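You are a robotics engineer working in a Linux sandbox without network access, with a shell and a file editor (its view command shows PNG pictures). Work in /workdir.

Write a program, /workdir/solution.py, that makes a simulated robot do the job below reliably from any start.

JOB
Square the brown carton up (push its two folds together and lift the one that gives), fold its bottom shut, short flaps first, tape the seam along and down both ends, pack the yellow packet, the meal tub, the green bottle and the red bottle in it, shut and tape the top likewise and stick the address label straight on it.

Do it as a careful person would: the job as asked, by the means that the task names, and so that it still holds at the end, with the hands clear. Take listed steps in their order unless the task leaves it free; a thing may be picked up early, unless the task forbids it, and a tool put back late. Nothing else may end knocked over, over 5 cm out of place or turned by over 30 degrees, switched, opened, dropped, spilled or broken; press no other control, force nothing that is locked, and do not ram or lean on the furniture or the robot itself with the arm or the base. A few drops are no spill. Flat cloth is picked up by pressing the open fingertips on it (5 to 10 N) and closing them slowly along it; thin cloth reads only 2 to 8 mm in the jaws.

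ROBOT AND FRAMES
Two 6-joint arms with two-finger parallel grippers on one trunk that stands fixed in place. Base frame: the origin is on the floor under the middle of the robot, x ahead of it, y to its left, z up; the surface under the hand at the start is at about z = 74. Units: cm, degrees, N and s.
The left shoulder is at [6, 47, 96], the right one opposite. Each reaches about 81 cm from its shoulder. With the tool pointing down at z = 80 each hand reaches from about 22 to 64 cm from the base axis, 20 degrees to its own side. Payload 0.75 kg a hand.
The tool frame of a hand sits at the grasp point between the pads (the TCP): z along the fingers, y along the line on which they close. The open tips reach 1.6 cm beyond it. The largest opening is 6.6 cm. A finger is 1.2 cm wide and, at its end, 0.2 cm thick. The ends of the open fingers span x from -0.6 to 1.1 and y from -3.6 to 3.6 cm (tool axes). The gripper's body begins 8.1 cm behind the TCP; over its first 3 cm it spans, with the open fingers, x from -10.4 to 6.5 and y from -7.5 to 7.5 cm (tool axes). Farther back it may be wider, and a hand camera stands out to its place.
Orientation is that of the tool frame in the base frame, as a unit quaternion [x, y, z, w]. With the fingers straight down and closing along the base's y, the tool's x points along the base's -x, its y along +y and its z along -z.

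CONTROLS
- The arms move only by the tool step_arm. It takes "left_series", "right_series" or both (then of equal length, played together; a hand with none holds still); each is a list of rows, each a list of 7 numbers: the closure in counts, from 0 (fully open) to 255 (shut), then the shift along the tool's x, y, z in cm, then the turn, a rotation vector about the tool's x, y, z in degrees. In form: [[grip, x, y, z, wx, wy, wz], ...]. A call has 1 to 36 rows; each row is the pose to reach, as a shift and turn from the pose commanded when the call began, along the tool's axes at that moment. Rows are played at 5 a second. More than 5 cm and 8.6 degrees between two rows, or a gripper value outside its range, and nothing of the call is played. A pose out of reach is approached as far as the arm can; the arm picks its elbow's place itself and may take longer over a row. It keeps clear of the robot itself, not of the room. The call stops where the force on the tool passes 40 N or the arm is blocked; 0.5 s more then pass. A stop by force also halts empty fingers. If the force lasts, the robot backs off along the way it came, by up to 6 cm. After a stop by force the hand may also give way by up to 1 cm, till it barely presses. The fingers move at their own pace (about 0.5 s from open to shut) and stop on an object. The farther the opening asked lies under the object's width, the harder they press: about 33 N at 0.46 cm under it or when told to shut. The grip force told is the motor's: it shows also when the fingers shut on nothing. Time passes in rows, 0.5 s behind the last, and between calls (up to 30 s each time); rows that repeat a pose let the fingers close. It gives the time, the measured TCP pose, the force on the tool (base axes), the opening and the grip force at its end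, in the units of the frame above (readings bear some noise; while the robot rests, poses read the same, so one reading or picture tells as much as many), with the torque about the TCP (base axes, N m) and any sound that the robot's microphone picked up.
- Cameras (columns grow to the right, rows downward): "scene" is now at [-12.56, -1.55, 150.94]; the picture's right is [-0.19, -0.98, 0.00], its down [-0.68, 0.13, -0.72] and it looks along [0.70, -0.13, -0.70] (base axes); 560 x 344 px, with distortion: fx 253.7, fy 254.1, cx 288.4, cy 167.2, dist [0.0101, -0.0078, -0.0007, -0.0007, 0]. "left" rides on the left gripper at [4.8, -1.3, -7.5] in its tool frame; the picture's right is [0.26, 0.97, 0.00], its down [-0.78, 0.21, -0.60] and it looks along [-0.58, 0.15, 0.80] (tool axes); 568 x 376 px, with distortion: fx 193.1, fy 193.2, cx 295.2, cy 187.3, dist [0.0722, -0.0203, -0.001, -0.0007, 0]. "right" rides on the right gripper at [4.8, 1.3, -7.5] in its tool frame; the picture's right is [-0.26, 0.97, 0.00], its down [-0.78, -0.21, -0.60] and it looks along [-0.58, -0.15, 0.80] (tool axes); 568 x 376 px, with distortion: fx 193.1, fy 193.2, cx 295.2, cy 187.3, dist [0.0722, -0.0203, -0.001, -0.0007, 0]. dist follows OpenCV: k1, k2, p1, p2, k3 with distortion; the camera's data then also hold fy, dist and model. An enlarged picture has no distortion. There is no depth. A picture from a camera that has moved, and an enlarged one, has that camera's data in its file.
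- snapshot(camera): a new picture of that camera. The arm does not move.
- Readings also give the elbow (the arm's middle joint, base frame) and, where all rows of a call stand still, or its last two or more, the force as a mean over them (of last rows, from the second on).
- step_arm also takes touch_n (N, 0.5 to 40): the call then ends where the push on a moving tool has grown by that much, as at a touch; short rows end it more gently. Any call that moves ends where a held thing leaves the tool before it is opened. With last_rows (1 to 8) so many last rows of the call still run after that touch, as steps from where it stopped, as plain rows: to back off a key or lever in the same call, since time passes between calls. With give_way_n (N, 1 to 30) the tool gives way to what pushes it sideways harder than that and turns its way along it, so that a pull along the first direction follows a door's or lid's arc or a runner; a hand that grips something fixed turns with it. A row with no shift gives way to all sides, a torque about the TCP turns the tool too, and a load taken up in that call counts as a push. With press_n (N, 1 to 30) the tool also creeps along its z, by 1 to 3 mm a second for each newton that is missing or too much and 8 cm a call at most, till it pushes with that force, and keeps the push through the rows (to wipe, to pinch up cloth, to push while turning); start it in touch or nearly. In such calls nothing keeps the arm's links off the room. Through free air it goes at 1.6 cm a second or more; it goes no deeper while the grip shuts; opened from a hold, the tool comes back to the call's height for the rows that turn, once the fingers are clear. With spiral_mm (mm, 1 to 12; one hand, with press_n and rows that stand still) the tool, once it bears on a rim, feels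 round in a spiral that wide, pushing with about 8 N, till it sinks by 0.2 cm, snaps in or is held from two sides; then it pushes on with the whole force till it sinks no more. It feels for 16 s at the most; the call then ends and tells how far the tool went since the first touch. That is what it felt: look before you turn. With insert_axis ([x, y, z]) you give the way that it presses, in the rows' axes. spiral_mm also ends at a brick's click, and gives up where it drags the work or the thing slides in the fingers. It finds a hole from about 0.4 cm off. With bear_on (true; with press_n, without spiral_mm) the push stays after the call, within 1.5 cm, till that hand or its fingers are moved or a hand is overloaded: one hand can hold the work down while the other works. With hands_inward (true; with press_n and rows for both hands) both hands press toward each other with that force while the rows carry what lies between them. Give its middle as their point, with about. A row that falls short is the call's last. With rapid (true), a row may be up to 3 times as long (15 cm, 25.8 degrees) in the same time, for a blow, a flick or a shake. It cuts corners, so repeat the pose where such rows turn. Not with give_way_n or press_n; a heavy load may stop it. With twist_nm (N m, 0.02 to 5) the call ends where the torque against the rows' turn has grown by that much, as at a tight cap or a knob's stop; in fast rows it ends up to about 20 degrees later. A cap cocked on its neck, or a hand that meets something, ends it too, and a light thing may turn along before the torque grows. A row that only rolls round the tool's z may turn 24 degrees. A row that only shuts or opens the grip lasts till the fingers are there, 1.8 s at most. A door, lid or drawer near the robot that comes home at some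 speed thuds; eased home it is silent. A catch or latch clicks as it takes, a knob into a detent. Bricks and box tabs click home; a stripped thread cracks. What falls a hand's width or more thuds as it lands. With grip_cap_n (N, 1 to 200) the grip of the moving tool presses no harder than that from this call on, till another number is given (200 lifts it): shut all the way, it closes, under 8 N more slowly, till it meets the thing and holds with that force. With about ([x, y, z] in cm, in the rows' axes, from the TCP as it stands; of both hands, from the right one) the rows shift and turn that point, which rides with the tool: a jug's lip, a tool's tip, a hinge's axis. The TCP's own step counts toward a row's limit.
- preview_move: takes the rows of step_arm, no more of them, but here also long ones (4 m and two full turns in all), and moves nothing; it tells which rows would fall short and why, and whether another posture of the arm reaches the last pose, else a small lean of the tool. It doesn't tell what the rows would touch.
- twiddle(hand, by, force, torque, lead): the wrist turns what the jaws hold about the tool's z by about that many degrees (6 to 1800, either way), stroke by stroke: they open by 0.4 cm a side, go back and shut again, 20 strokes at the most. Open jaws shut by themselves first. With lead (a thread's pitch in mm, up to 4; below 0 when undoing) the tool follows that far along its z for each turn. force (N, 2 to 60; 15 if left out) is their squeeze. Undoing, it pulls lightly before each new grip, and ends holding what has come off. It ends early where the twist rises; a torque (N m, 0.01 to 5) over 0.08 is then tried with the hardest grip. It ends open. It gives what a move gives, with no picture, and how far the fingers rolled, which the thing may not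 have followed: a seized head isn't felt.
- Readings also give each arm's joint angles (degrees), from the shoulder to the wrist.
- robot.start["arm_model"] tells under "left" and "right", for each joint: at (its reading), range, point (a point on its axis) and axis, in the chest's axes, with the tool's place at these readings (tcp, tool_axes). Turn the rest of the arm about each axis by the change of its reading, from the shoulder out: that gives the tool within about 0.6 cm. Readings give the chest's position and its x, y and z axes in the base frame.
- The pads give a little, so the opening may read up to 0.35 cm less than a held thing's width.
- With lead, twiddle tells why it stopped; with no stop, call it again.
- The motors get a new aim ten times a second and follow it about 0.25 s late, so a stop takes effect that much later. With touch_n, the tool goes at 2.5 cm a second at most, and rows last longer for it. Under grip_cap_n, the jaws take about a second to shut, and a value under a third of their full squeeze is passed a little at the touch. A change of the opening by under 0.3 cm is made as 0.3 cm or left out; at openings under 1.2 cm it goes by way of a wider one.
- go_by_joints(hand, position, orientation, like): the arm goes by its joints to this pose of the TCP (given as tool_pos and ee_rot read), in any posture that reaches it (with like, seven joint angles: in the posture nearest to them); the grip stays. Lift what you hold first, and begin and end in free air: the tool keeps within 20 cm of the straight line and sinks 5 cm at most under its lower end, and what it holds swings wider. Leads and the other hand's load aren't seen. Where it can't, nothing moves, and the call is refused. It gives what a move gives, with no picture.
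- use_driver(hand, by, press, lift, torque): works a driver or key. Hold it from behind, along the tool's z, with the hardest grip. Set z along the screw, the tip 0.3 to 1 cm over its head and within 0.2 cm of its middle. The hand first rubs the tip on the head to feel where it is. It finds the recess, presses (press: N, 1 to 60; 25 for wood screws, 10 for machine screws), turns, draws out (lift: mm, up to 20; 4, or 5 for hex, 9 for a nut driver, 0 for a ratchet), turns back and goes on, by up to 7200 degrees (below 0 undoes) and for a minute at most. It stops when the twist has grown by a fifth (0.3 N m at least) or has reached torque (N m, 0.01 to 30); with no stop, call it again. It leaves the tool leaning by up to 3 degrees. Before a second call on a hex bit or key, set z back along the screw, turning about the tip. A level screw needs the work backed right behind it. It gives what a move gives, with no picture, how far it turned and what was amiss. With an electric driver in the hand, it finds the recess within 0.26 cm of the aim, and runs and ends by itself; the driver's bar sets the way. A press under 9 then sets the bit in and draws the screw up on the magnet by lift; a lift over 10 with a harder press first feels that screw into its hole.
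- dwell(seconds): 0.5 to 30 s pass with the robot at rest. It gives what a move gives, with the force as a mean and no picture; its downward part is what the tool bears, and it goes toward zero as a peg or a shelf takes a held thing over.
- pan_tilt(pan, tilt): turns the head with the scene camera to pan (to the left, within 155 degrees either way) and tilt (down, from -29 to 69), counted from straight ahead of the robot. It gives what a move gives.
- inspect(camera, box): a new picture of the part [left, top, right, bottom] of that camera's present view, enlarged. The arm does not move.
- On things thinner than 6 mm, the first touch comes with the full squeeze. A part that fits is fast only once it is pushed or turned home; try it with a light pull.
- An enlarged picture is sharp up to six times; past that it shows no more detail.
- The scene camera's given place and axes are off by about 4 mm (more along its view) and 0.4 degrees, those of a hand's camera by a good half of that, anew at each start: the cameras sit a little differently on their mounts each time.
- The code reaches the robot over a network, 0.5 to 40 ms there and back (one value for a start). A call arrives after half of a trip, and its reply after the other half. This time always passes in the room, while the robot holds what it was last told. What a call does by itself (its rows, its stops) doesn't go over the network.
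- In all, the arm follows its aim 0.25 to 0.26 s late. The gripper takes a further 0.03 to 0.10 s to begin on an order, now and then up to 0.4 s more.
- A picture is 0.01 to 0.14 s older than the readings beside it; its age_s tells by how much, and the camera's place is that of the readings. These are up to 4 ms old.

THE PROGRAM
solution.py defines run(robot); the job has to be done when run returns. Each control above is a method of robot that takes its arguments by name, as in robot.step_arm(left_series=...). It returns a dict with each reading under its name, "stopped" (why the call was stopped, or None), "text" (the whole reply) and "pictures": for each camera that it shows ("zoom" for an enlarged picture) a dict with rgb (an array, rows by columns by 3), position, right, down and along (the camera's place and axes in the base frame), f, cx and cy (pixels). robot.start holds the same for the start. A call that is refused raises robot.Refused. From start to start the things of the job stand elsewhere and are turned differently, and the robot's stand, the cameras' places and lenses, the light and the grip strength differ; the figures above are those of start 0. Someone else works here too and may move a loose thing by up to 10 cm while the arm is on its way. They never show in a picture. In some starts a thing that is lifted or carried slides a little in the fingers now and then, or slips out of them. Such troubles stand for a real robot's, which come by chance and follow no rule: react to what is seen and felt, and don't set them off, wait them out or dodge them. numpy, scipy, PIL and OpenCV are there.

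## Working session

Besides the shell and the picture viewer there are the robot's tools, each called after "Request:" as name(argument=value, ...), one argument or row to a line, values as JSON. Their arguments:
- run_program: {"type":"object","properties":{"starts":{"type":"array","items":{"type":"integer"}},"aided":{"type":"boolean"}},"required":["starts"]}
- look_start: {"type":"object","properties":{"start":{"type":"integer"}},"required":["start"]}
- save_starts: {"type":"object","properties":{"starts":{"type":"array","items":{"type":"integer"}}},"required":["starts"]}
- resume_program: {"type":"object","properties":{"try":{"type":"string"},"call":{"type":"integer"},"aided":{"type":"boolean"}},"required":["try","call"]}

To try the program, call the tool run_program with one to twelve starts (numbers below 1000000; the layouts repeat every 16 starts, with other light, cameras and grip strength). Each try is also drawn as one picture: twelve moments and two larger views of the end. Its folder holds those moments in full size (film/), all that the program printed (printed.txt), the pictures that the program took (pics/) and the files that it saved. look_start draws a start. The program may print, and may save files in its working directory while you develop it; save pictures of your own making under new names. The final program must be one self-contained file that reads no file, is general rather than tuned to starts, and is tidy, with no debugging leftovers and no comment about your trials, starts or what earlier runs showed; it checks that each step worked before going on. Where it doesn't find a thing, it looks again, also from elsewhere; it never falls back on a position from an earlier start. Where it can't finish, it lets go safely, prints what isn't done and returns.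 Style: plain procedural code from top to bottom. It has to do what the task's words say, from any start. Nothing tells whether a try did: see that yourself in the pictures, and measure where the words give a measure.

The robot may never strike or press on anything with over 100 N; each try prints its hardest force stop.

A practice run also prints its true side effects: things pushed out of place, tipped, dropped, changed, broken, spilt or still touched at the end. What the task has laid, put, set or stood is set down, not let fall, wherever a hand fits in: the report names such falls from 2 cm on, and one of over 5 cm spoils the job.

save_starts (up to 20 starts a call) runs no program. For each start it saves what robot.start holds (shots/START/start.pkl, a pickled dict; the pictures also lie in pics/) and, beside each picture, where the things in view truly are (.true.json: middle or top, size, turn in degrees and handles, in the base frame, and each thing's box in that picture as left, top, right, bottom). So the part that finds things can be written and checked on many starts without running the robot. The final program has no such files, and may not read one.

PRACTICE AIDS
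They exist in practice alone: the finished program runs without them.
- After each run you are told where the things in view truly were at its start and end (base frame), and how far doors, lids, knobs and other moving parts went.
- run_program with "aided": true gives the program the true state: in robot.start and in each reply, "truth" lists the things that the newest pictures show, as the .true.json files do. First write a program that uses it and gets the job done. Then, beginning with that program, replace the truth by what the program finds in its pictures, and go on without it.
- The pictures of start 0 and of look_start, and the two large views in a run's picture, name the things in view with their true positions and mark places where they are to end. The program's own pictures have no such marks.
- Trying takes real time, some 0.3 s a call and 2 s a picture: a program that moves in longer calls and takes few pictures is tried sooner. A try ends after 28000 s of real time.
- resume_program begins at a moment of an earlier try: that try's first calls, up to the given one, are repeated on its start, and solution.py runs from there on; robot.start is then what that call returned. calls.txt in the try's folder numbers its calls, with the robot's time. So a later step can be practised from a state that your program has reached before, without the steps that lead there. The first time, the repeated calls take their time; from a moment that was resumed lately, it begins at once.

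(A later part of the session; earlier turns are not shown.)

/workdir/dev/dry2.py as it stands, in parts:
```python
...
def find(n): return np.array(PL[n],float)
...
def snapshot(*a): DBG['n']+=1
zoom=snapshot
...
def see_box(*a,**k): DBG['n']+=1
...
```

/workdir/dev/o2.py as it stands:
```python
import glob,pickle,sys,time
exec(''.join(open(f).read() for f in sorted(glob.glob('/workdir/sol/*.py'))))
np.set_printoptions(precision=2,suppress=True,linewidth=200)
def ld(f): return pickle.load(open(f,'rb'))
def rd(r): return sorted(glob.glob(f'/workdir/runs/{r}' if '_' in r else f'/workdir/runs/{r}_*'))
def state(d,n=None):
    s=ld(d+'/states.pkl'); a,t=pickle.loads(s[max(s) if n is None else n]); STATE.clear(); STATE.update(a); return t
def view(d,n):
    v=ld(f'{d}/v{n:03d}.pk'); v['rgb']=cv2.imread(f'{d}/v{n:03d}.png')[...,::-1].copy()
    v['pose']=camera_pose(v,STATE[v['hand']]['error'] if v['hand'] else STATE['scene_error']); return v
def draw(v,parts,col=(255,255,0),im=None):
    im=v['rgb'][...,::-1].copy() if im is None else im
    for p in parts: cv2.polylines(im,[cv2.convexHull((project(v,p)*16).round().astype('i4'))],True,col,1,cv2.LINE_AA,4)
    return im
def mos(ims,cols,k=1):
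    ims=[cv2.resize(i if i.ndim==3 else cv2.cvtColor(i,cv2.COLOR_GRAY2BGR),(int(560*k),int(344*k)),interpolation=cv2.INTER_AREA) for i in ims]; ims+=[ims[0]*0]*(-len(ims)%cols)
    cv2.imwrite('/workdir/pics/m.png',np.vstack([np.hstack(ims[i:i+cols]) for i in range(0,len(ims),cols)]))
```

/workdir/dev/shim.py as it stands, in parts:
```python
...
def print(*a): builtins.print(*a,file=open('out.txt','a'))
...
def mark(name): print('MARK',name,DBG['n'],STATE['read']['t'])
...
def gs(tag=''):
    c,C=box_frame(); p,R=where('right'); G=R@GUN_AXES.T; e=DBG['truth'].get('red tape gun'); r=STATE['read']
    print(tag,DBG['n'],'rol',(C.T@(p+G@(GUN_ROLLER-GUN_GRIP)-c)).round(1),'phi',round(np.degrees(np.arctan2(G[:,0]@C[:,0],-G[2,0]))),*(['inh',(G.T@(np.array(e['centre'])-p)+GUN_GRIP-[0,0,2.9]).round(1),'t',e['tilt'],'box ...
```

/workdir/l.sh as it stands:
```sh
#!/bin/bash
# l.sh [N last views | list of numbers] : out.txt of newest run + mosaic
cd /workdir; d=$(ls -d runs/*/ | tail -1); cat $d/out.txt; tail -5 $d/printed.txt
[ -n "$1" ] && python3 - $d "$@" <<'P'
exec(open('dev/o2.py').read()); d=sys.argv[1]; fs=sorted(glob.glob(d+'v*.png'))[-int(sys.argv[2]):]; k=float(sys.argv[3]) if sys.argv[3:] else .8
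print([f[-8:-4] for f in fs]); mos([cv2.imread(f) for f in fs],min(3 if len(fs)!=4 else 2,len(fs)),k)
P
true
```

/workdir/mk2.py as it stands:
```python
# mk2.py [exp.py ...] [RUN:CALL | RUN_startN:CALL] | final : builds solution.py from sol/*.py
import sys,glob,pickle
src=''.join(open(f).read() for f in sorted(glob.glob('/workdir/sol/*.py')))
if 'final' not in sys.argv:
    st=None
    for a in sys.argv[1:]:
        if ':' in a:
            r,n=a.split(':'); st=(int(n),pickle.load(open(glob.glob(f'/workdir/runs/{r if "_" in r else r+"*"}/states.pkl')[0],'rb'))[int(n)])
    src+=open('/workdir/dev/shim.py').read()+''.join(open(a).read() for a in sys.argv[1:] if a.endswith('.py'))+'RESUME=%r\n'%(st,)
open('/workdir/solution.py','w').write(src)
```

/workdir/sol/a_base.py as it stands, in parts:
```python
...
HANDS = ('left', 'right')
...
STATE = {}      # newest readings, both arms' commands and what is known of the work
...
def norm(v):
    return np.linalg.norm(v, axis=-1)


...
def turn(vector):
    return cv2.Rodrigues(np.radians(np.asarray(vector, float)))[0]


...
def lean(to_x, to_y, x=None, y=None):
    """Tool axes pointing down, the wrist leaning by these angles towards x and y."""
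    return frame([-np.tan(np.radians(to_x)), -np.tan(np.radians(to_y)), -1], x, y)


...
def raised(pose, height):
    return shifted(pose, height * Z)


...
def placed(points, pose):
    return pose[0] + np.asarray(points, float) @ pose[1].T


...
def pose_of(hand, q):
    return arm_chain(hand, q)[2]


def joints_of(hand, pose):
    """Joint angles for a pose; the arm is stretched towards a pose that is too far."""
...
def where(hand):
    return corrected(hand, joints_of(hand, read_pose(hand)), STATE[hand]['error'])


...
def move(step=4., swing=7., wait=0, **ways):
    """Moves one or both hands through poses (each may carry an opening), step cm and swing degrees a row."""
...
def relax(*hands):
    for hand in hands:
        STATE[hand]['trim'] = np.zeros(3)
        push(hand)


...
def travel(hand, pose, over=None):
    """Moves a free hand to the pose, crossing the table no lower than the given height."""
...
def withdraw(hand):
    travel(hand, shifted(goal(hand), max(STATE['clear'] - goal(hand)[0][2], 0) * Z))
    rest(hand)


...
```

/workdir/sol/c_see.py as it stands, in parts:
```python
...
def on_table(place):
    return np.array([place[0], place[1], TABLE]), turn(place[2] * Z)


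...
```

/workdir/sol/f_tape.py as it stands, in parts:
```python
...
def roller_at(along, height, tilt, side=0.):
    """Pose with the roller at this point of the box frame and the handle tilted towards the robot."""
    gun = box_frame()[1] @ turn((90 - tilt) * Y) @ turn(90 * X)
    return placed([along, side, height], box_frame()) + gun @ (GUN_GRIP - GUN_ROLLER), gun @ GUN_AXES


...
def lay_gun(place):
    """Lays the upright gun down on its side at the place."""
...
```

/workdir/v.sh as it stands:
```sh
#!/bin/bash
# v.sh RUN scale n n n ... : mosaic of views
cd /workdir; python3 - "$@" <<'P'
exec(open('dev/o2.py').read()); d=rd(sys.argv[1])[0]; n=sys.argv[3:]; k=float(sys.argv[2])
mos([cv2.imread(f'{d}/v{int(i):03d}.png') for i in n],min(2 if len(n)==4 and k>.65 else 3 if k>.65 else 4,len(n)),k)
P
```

```bash
cd /workdir && ./l.sh | grep -v "hover\|clear\|^pick\|HEARD.*rip$" | sed 's/ [bflr]b=[0-9]*//g;s/ lw=87//;s/ box \[[^]]*\]//' | cut -c1-150
```

```text
see [ 41.4 -15.5  -0.1  -3.7][ 0 42 35  2] err[ 0.  -0.1 -0.1] 211 ton [41.1, -7.7, 79.5] y0 t90
see [37.5 -4.7 -0.2 -2.3][ 0  0 44  2] err[ 0.  -0.1 -0.2] 218 ton [37.1, 3.1, 79.5] y0 t90
bent 223 l [35.   3.3 90.3] e[-0.1  0.3 -0. ] F[-1 -2  7] g0.24 r [ 37.9 -15.8  89.1] e[ 0.2 -0.  -0. ] F[ 2  0 -5] g0.24
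 223 bt=-40 ton [37.1, 3.3, 79.5] y0 t90
see [37.5 -4.5 -0.2 -3.3][  1   1  44 -38] err[ 0.1 -0.1 -0.2]old 228 bt=-40 ton [37.1, 3.3, 79.5] y0 t90
MARK spread 228 437.6
in 240 l [40.1 -7.7 82. ] e[ 0.1 -0.1  0. ] F[-8 13  2] g4.32
down 241 l [40.  -7.4 77.3] e[-0.   0.2 -0. ] F[-1  4  3] g4.32
see [37.3 -4.4  0.1 -3.2][ -1   3  28 -36] err[-0.2  0.1  0.1]old 248 bt=-40 ton [37.1, 3.2, 79.5] y0 t90
in 259 l [34.2 -8.3 83. ] e[0.  0.  0.1] F[1 0 2] g5.08
down 260 l [34.1 -8.2 78.5] e[-0.1  0.1  0.1] F[ 0 -1  2] g5.08
see [37.4 -4.5  0.1 -2.4][ -1   2  27 -36] err[-0.1  0.   0.1]old 267 bt=-40 ton [37.2, 3.2, 79.5] y0 t90
in 279 l [46.1 -8.6 87.5] e[ 0.3  0.2 -0.2] F[-8 13  0] g2.46
down 280 l [46.2 -8.7 83.5] e[0.4 0.1 0.4] F[ 2 -6  6] g2.46
see [37.4 -4.3  0.4 -2.2][  0   3  28 -37] err[-0.1  0.2  0.4]old 287 bt=-40 ton [37.2, 3.2, 79.5] y0 t90
in 302 l [29.2 -6.  87.9] e[ 0.3 -0.1  0.2] F[-2  5  1] g2.48
down 303 l [28.9 -5.6 83.3] e[-0.   0.3  0.2] F[ 2 -6  9] g2.48
see [37.6 -4.7  0.  -3.1][  0   1  28 -37] err[ 0.  -0.1  0. ]old 310 bt=-40 ton [37.2, 3.1, 79.5] y0 t90
MARK packed 310 570.9
see [42.8 -8.9 -2.9 -3. ][-10   2  27  -8] err[0.  0.1 0.1]old 324 bt=-7 ton [42.9, -1.3, 79.5] y-3 t90
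MARK done 324 600.2
see [42.9 -9.5 -4.1 -5.1][21 -1 25 -4] err[-0.1 -0.5 -2.1]old 333 bt=-7 ton [42.9, -1.4, 79.5] y-2 t90
see [43.1 -9.2 -2.6 -3.8][22  0 35 -6] err[ 0.1 -0.2 -0.6]old 343 bt=-7 ton [43.0, -1.3, 79.5] y-2 t90
MARK creased 343 641.2
95 346 l [36.2 -3.3 86.1] e[ 0.5 -0.3  1. ] F[ 0 -2  5] g6.59 r [50.3 -8.  87. ] e[ 0.5 -0.4  1.4] F[ 0 -2  7] g0.0
 346 bt=-7 lt=89 rt=79 ton [43.0, -1.3, 79.5] y-2 t90
see [43.  -9.1 -2.1 -3.1][89  1 85 -6] err[-0.1 -0.1 -0.1] 348 bt=-7 lt=90 rt=84 ton [43.0, -1.3, 79.5] y-2 t90
48 350 l [35.2 -2.4 86.2] e[-0.4 -0.9  0.9] F[-4 11 14] g0.57 r [49.3 -8.2 86.7] e[-0.3  0.5  1.1] F[4 4 3] g0.0
 350 bt=-7 ft=39 lt=98 rt=103 ton [42.3, -1.4, 80.5] y-1 t92
see [43.6 -9.4 -2.2 -0.2][ 90  49  90 -10] err[ 1.1 -0.3 -0.2] 352 bt=-8 ft=43 lt=96 rt=83 ton [42.4, -1.4, 80.4] y-2 t91
see [42.5 -8.4  3.2  0.6][90 52 86 90] err[ 0.2 -0.   0.2] 365 bt=90 ft=44 lt=90 lw=88 rt=90 ton [41.8, -0.7, 79.8] y3 t91
see [42.4 -8.1  3.1 -0.3][90 27 84 90] err[-0.   0.1  0.1] 370 bt=90 ft=21 lt=90 rt=90 ton [41.9, -0.6, 79.5] y3 t90
held 378 l [35.9 -8.4 86.6] e[-0.7 -0.3  0.3] F[ 2 -5 16] g6.56 r [ 45.2 -11.3  87.2] e[-0.2  0.6  0.7] F[ 6  2 18] g4.97
 378 bt=90 ft=90 lt=90 lw=89 rt=90 ton [41.9, -0.6, 79.5] y3 t90
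see [42.3 -8.2  2.  -1.1][90 90 90 90] err[-0.1  0.  -1. ] 382 bt=90 ft=90 lt=90 lw=89 rt=90 ton [41.9, -0.6, 79.5] y3 t90
MARK shut 382 693.7
(12.5, -4.2, 11, -5.5, 0) 394 rol [ 9.9 -0.3 -4.7] phi 3 inh [-0.1  0.9  0.1] t 93 F [10  2 -8] T -1.19 g 2.3 rip, snap, rip
(12.5, 0.5, 11, -5.5, 2) 395 rol [9.7 0.  0.3] phi 2 inh [-0.2  0.9  0.1] t 94 F [ 7  1 -9] T -0.86 g 2.32 rip, rip
(10.5, 2.2, 11, -2, 0) 396 rol [9.1 0.3 2. ] phi 7 inh [ 0.2  0.5 -0.1] t 97 F [13  4 -3] T 0.13 g 2.19 
(3, 1.7, 11, -1, -10) 397 rol [ 3.1 -0.4  2. ] phi 10 inh [ 0.3  0.5 -0.1] t 97 F [6 2 6] T -0.03 g 2.19 rip, rip
(-3, 1.7, 12, -1, -10) 400 rol [-2.9 -0.2  1.9] phi 10 inh [ 0.3  0.5 -0.2] t 96 F [6 1 6] T -0.04 g 2.19 rip, rip
(-9, 1.7, 14, -1, -10) 401 rol [-9.3 -0.2  1.9] phi 12 inh [ 0.2  0.4 -0.1] t 96 F [5 3 6] T -0.14 g 2.19 rip
(-13.5, 1.7, 18, -1, -9) 402 rol [-14.9  -0.7   0. ] phi 14 inh [ 0.2  0.4 -0.1] t 94 F [ 7  4 -6] T 0.22 g 2.19 
(-14, -1.6, 54, 0, -2) 403 rol [-13.8   0.4  -1.7] phi 53 inh [ 0.4  0.3 -0.1] t 93 F [1 1 1] T 0.4 g 2.19 
(-12.5, -1.6, 54, 6, -1) 404 rol [-11.4   0.8   0.3] phi 60 inh [ 0.6 -0.2  0.1] t 94 F [-10  -5   1] T 1.22 g 2.3 
(-12.5, -4.9, 54, 6, -2) 405 rol [-11.2  -0.1  -3.5] phi 59 inh [ 0.6 -0.3  0.1] t 93 F [-5  0  2] T 1.03 g 2.3 snap, rip, snap, rip
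Error ['tape_seam:1044', 'require:35'] RuntimeError: the tape parted too early
END 405 real 575
```

```bash
cd /workdir; cat > dev/x6.py <<'E'
def main():
    relax('right'); move(1.5, 4, right=[roller_at(-15, -4.5, 45), roller_at(-14, -2, 35, -14)]); gs()
    relax('left'); move(2, left=raised(where('left'), 6)); withdraw('left'); zoom([32,-8,80],12)
    lay_gun(np.array([51.3,-46.5,-9.8])); see_box([90]*4); mark('laid')
    p=find('label'); zoom([p[0]-4,p[1],80],9); zoom([72,-12,80],14)
    travel('left',(placed([-16,0,10],on_table(p)),turn(p[2]*Z)@lean(-60,0,y=Y))); snapshot('left')
    travel('left',(placed([-5,13,9],on_table(p)),turn(p[2]*Z)@lean(-10,50,x=Y))); snapshot('left')
E
python3 mk2.py dev/x6.py 067:405 && python3 dev/dry2.py
```

```text
MARK laid 419 747.7
```

Request:
resume_program(
  try="067_start0",
  call=405,
  aided=true,
)

```text
start 0: the program ran to its end; ended at 772 s after 23 calls; force stops 1, the hardest at 40 N; side effects: none; picture: runs/068_start0/film.png
truly, at the start (base frame, cm): yellow packet middle [48.5, 30.7, 75.7], turned -106.0 degrees; brown carton inside top [42.3, -5.0, 81.8], turned -105.0 degrees; meal tub middle [40.2, 18.0, 76.2], turned 96.0 degrees; green bottle middle [47.9, 21.9, 78.2], turned -126.0 degrees; red bottle middle [52.5, 12.1, 78.2], turned -118.0 degrees; address label middle [62.0, 21.0, 81.5], turned -93.0 degrees; brown carton back bottom flap middle [34.1, -18.2, 75.1], turned to 0.0 degrees (shut 90.0, open 0.0); brown carton front bottom flap middle [38.1, -3.8, 74.2], turned to 0.0 degrees (shut 90.0, open 0.0); brown carton back wall middle [42.9, -20.7, 75.1], turned to 178.0 degrees (shut 90.0, open 0.0); brown carton left bottom flap middle [39.4, -0.5, 74.8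], turned to 0.0 degrees (shut 90.0, open 0.0); brown carton left wall middle [47.8, -2.8, 74.8], turned to 2.0 degrees (shut 90.0, open 0.0); brown carton back top flap middle [51.7, -23.1, 75.1], turned to 0.0 degrees (shut 90.0, open 0.0); brown carton front top flap middle [55.7, -8.6, 74.2], turned to 0.0 degrees (shut 90.0, open 0.0); brown carton left top flap middle [56.2, -5.1, 74.8], turned to 0.0 degrees (shut 90.0, open 0.0); label feeder middle [64.5, 20.8, 77.7], turned -93.0 degrees
truly, at the end (base frame, cm): brown carton middle [25.7, 6.9, 79.5], turned 52.0 degrees; yellow packet middle [36.5, 2.7, 76.4], turned -31.0 degrees; meal tub middle [33.0, -1.3, 76.8], turned 46.0 degrees; green bottle middle [47.5, 19.0, 78.2], turned -127.0 degrees; red bottle middle [52.5, 12.1, 78.2], turned -118.0 degrees; address label middle [62.0, 21.0, 81.5], turned -93.0 degrees; brown carton front top flap middle [25.8, 6.9, 88.7], turned to 0.6 degrees (shut 90.0, open 0.0); red tape gun middle [67.3, -47.9, 76.9], turned -11.0 degrees; brown carton right top flap middle [38.1, 10.2, 88.0], turned to 20.7 degrees (shut 90.0, open 0.0)
truly, parts that move: brown carton back bottom flap turns from 90 (shut) to 0 (open) degrees: 0 at the start, 0 to 90.1 on the way, 89.9 at the end; brown carton front bottom flap turns from 90 (shut) to 0 (open) degrees: 0 at the start, 0 to 90.2 on the way, 89.9 at the end; brown carton back wall turns from 90 (shut) to 0 (open) degrees: 178 at the start, 92.6 to 178 on the way, 92.6 at the end; brown carton left bottom flap turns from 90 (shut) to 0 (open) degrees: 0 at the start, 0 to 0 on the way, 0 at the end; brown carton left wall turns from 90 (shut) to 0 (open) degrees: 2 at the start, 2 to 87.4 on the way, 87.4 at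 the end; brown carton back top flap turns from 90 (shut) to 0 (open) degrees: 0 at the start, -40.3 to 1.9 on the way, 1.4 at the end; brown carton front top flap turns from 90 (shut) to 0 (open) degrees: 0 at the start, 0 to 0.7 on the way, 0.6 at the end; brown carton left top flap turns from 90 (shut) to 0 (open) degrees: 0 at the start, 0 to 25.1 on the way, 20.4 at the end
```

```bash
cd /workdir && ./l.sh 7 .6 | cut -c1-150; n=($(ls runs/068*/v*.png | sed 's/.*v//;s/.png//')); ./v.sh 068 .8 ${n[0]} ${n[1]} ${n[@]: -4}
```

```text
 406 rol [ -1.6 -14.   -0.8] phi 43 inh [-0.2  0.4  0.3] t 95 box [-8.   3.7 50. ] F [  2   0 -10] T 0.1 g 2.19 
REACH left 407 main:1354 [ -57.  -22.  153.  142.    7. -144.] 19.6
REACH left 408 travel:306 [ -57.  -25.  152.  109.    5. -111.] 20.4
SHORT 409 ['withdraw:311', 'rest:297']  row 6 (row 6: joint 6 at its end (1 is at the shoulder); short by 1.2 cm and 4.0 degrees)
laid 414 rol [ 30.9 -47.7  -6.6] phi 95 inh [ 5.7 -0.   1.8] t 13 box [-10.3  10.7  50. ] F [0 0 2] T -0.08 g 1.4 
see [35.4  2.1 65.1  3.7][90 83 75 90] err[ 3.4 -0.4 13.1]old 419 ton [25.7, 6.9, 79.5] y52 t90
MARK laid 419 767.3
SHORT 424 ['travel:306']  row 5 (row 5: joint 5 at its end (1 is at the shoulder); short by 1.9 cm and 5.0 degrees)
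SHORT 426 ['travel:306']  row 1 (row 1: joint 5 at its end (1 is at the shoulder); short by 2.4 cm and 1.0 degrees)
END 428 real 70
['v419', 'v420', 'v421', 'v422', 'v423', 'v425', 'v428']
```

View /workdir/pics/m.png

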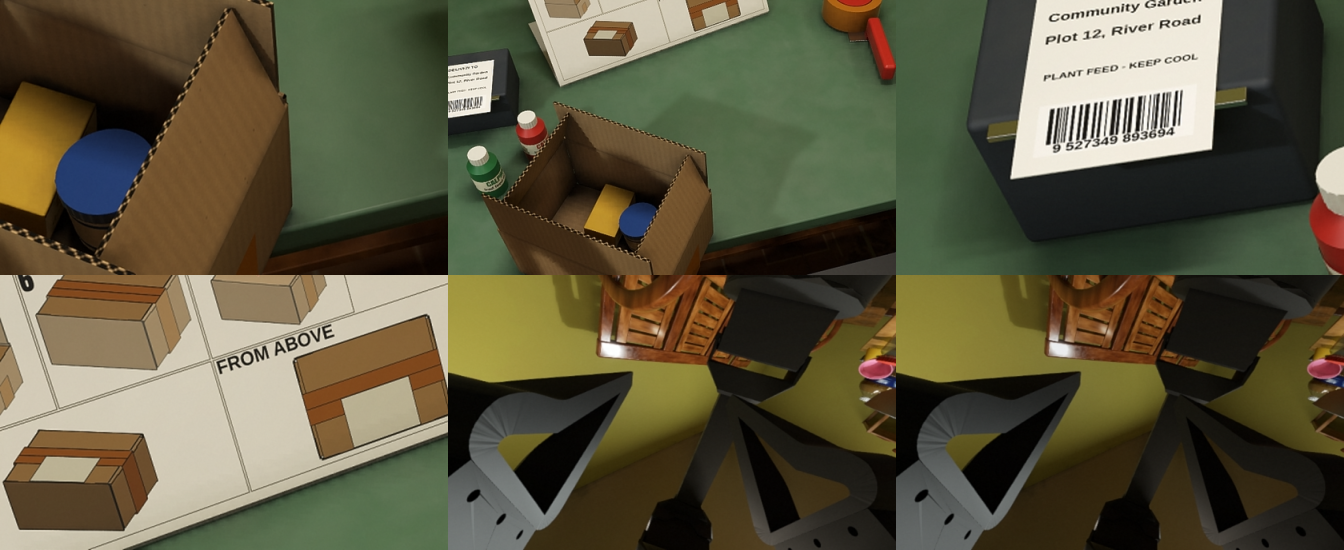

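```bash
cd /workdir && python3 - <<'E'
exec(open('dev/o2.py').read())
for r in('057','063','067'):
  for n,name,kw,rep,fr in ld(rd(r)[0]+'/log.pkl'):
    if rep.get('stopped'): print(r,n,fr[-2:],rep['stopped'][:100],len(kw['left_series']))
E
sed -n '258,266p' runs/068*/calls.txt | cut -c1-100; grep -n -i "stop" runs/068*/calls.txt | head; sed -n '258,266p' runs/067*/calls.txt | cut -c1-60
```

```text
258 488.1 s step_arm
259 489.8 s step_arm
260 491.9 s step_arm
261 491.9 s inspect
262 493.5 s step_arm
263 496.0 s step_arm
264 496.0 s snapshot
265 496.9 s step_arm
266 501.3 s step_arm
258 488.1 s step_arm
259 489.8 s step_arm
260 491.9 s step_arm
261 491.9 s inspect
262 493.5 s step_arm
263 496.0 s step_arm
264 496.0 s snapshot
265 497.0 s step_arm
266 501.4 s step_arm
```

```bash
cd /workdir && paste runs/067*/calls.txt runs/068*/calls.txt | awk '{d=$6-$2; if((d-p)>0.15||(d-p)<-0.15) print $0, d; p=d}' | head -5; python3 - <<'E'
exec(open('dev/o2.py').read())
for n,name,kw,rep,fr in ld(rd('067')[0]+'/log.pkl'):
    if 267<n<280: print(n,name,fr[-2:],[e['centre'] for e in rep.get('truth') or [] if e['name']=='green bottle'])
E
grep hover runs/067*/out.txt
```

```text
277 516.8 s step_arm	277 514.0 s step_arm -2.8
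286 531.3 s step_arm	286 528.4 s step_arm -2.9
291 536.1 s step_arm	291 533.6 s step_arm -2.5
295 539.3 s step_arm	295 536.4 s step_arm -2.9
306 563.6 s step_arm	306 560.7 s step_arm -2.9
268 snapshot ['pick:1207', 'snapshot:370'] [[47.9, 21.9, 78.2]]
269 snapshot ['find:636', 'snapshot:370'] [[47.9, 21.9, 78.2]]
270 inspect ['find:638', 'zoom:384'] [[47.9, 21.9, 78.2]]
271 step_arm ['hover:652', 'travel:306'] [[47.9, 21.9, 78.2]]
272 snapshot ['hover:653', 'snapshot:370'] [[47.9, 21.9, 78.2]]
273 step_arm ['pack:1267', 'pick:1214'] [[47.9, 21.9, 78.2]]
274 step_arm ['pack:1267', 'pick:1217'] [[47.9, 21.9, 78.2]]
275 step_arm ['pick:1220', 'settle:285'] [[47.9, 21.9, 78.2]]
276 step_arm ['pick:1221', 'grip:273'] [[47.8, 21.7, 78.2]]
277 step_arm ['pack:1267', 'put_in:1234'] [[43.2, -7.8, 99.1]]
278 step_arm ['pack:1267', 'put_in:1238'] [[43.3, -7.4, 89.6]]
279 step_arm ['pack:1267', 'put_in:1240'] [[45.8, -8.4, 83.0]]
hover 233 yellow packet [48.5 31.  76.4] err [0.  0.3] 2
hover 253 meal tub [40.1 18.   0. ] err [-0.1 -0. ] 0
hover 272 green bottle [47.9 21.8  0. ] err [-0.  -0.1] 0
hover 292 red bottle [52.5 12.1  0. ] err [-0.  0.] 0
hover 386 tape gun [ 48.5 -66.   -5. ] err [ 0.4 -0.2] 0
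```

```bash
cd /workdir && paste runs/067*/calls.txt runs/068*/calls.txt | sed -n '275,278p'; python3 - <<'E'
import cv2,glob,numpy as np
fs=sorted(glob.glob('runs/068*/film/*')); print([f[-11:] for f in fs],cv2.imread(fs[0]).shape)
E
```

```text
275 509.9 s step_arm	275 509.8 s step_arm
276 511.4 s step_arm	276 511.3 s step_arm
277 516.8 s step_arm	277 514.0 s step_arm
278 518.7 s step_arm	278 516.0 s step_arm
['00_405s.png', '01_430s.png', '02_455s.png', '03_506s.png', '04_534s.png', '05_568s.png', '06_603s.png', '07_635s.png', '08_669s.png', '09_747s.png', '10_768s.png', '11_772s.png'] (400, 640, 3)
```

```bash
cd /workdir && python3 - <<'E'
exec(open('dev/o2.py').read())
R=[]
for d in rd('05[0-9]_*')+rd('06[0-7]_*'):
  for n,name,kw,rep,fr in ld(d+'/log.pkl'):
    if name!='step_arm': continue
    for h in HANDS:
        q=rep[h+'_joint angles']; R.append((q[3],q[5],norm(np.array(rep[h+'_force'])),d[-11:],n,h[0],fr[-1]))
for lo,hi in((0,25),(25,33),(33,40),(40,50),(50,70),(70,100),(100,180)):
    F=[r[2] for r in R if lo<=r[0]<hi]; print(lo,hi,len(F),np.percentile(F,[50,90,100]).round())
for r in sorted(R,key=lambda r:-r[2])[:10]: print(r)
L={n:(kw,rep) for n,_,kw,rep,_ in ld(rd('067')[0]+'/log.pkl')}
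state(rd('067')[0],276); p,A=pose_of('left',STATE['left']['sent'])
print(np.array([joints_of('left',(p+A@w[1:4],A@turn(w[4:]))) for w in L[277][0]['left_series']]).round().astype(int).T)
E
```

```text
Traceback (most recent call last):
  File "<stdin>", line 7, in <module>
IndexError: list index out of range
```

```bash
cd /workdir && ls && ls sol dev && wc sol/*
```

```text
dev
ed.py
l.sh
last.sh
mk.py
mk2.py
mos.py
out.txt
pics
runs
shots
sol
solution.py
start0
survey.py
v.sh
dev:
b.py
ba.pk
ba.py
ba2.py
ba3.py
ba4.py
cal1.pk
cal1.py
cal2.py
cal3.py
dry.py
dry2.py
e1.py
e10.py
e11.py
e12.py
e13.py
e14.py
e15.py
e16.py
e17.py
e18.py
e19.py
e2.py
e20.py
e21.py
e22.py
e23.py
e24.py
e25.py
e26.py
e27.py
e28.py
e29.py
e3.py
e4.py
e5.py
e6.py
e7.py
e8.py
e9.py
g.py
kin.py
layouts.json
lib0.py
o2.py
off.py
pose_sel.py
sag.py
shim.py
stiff.py
t1.py
x1.py
x2.py
x3.py
x4.py
x5.py
x6.py

sol:
a_base.py
b_cal.py
c_see.py
d_carton.py
e_flaps.py
f_tape.py
g_pack.py
  333  1670 12683 sol/a_base.py
  144   938  7517 sol/b_cal.py
  211  1337 10175 sol/c_see.py
  135   722  5583 sol/d_carton.py
   94   467  3769 sol/e_flaps.py
  138   657  5351 sol/f_tape.py
  224  1180  9553 sol/g_pack.py
 1279  6971 54631 total
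```

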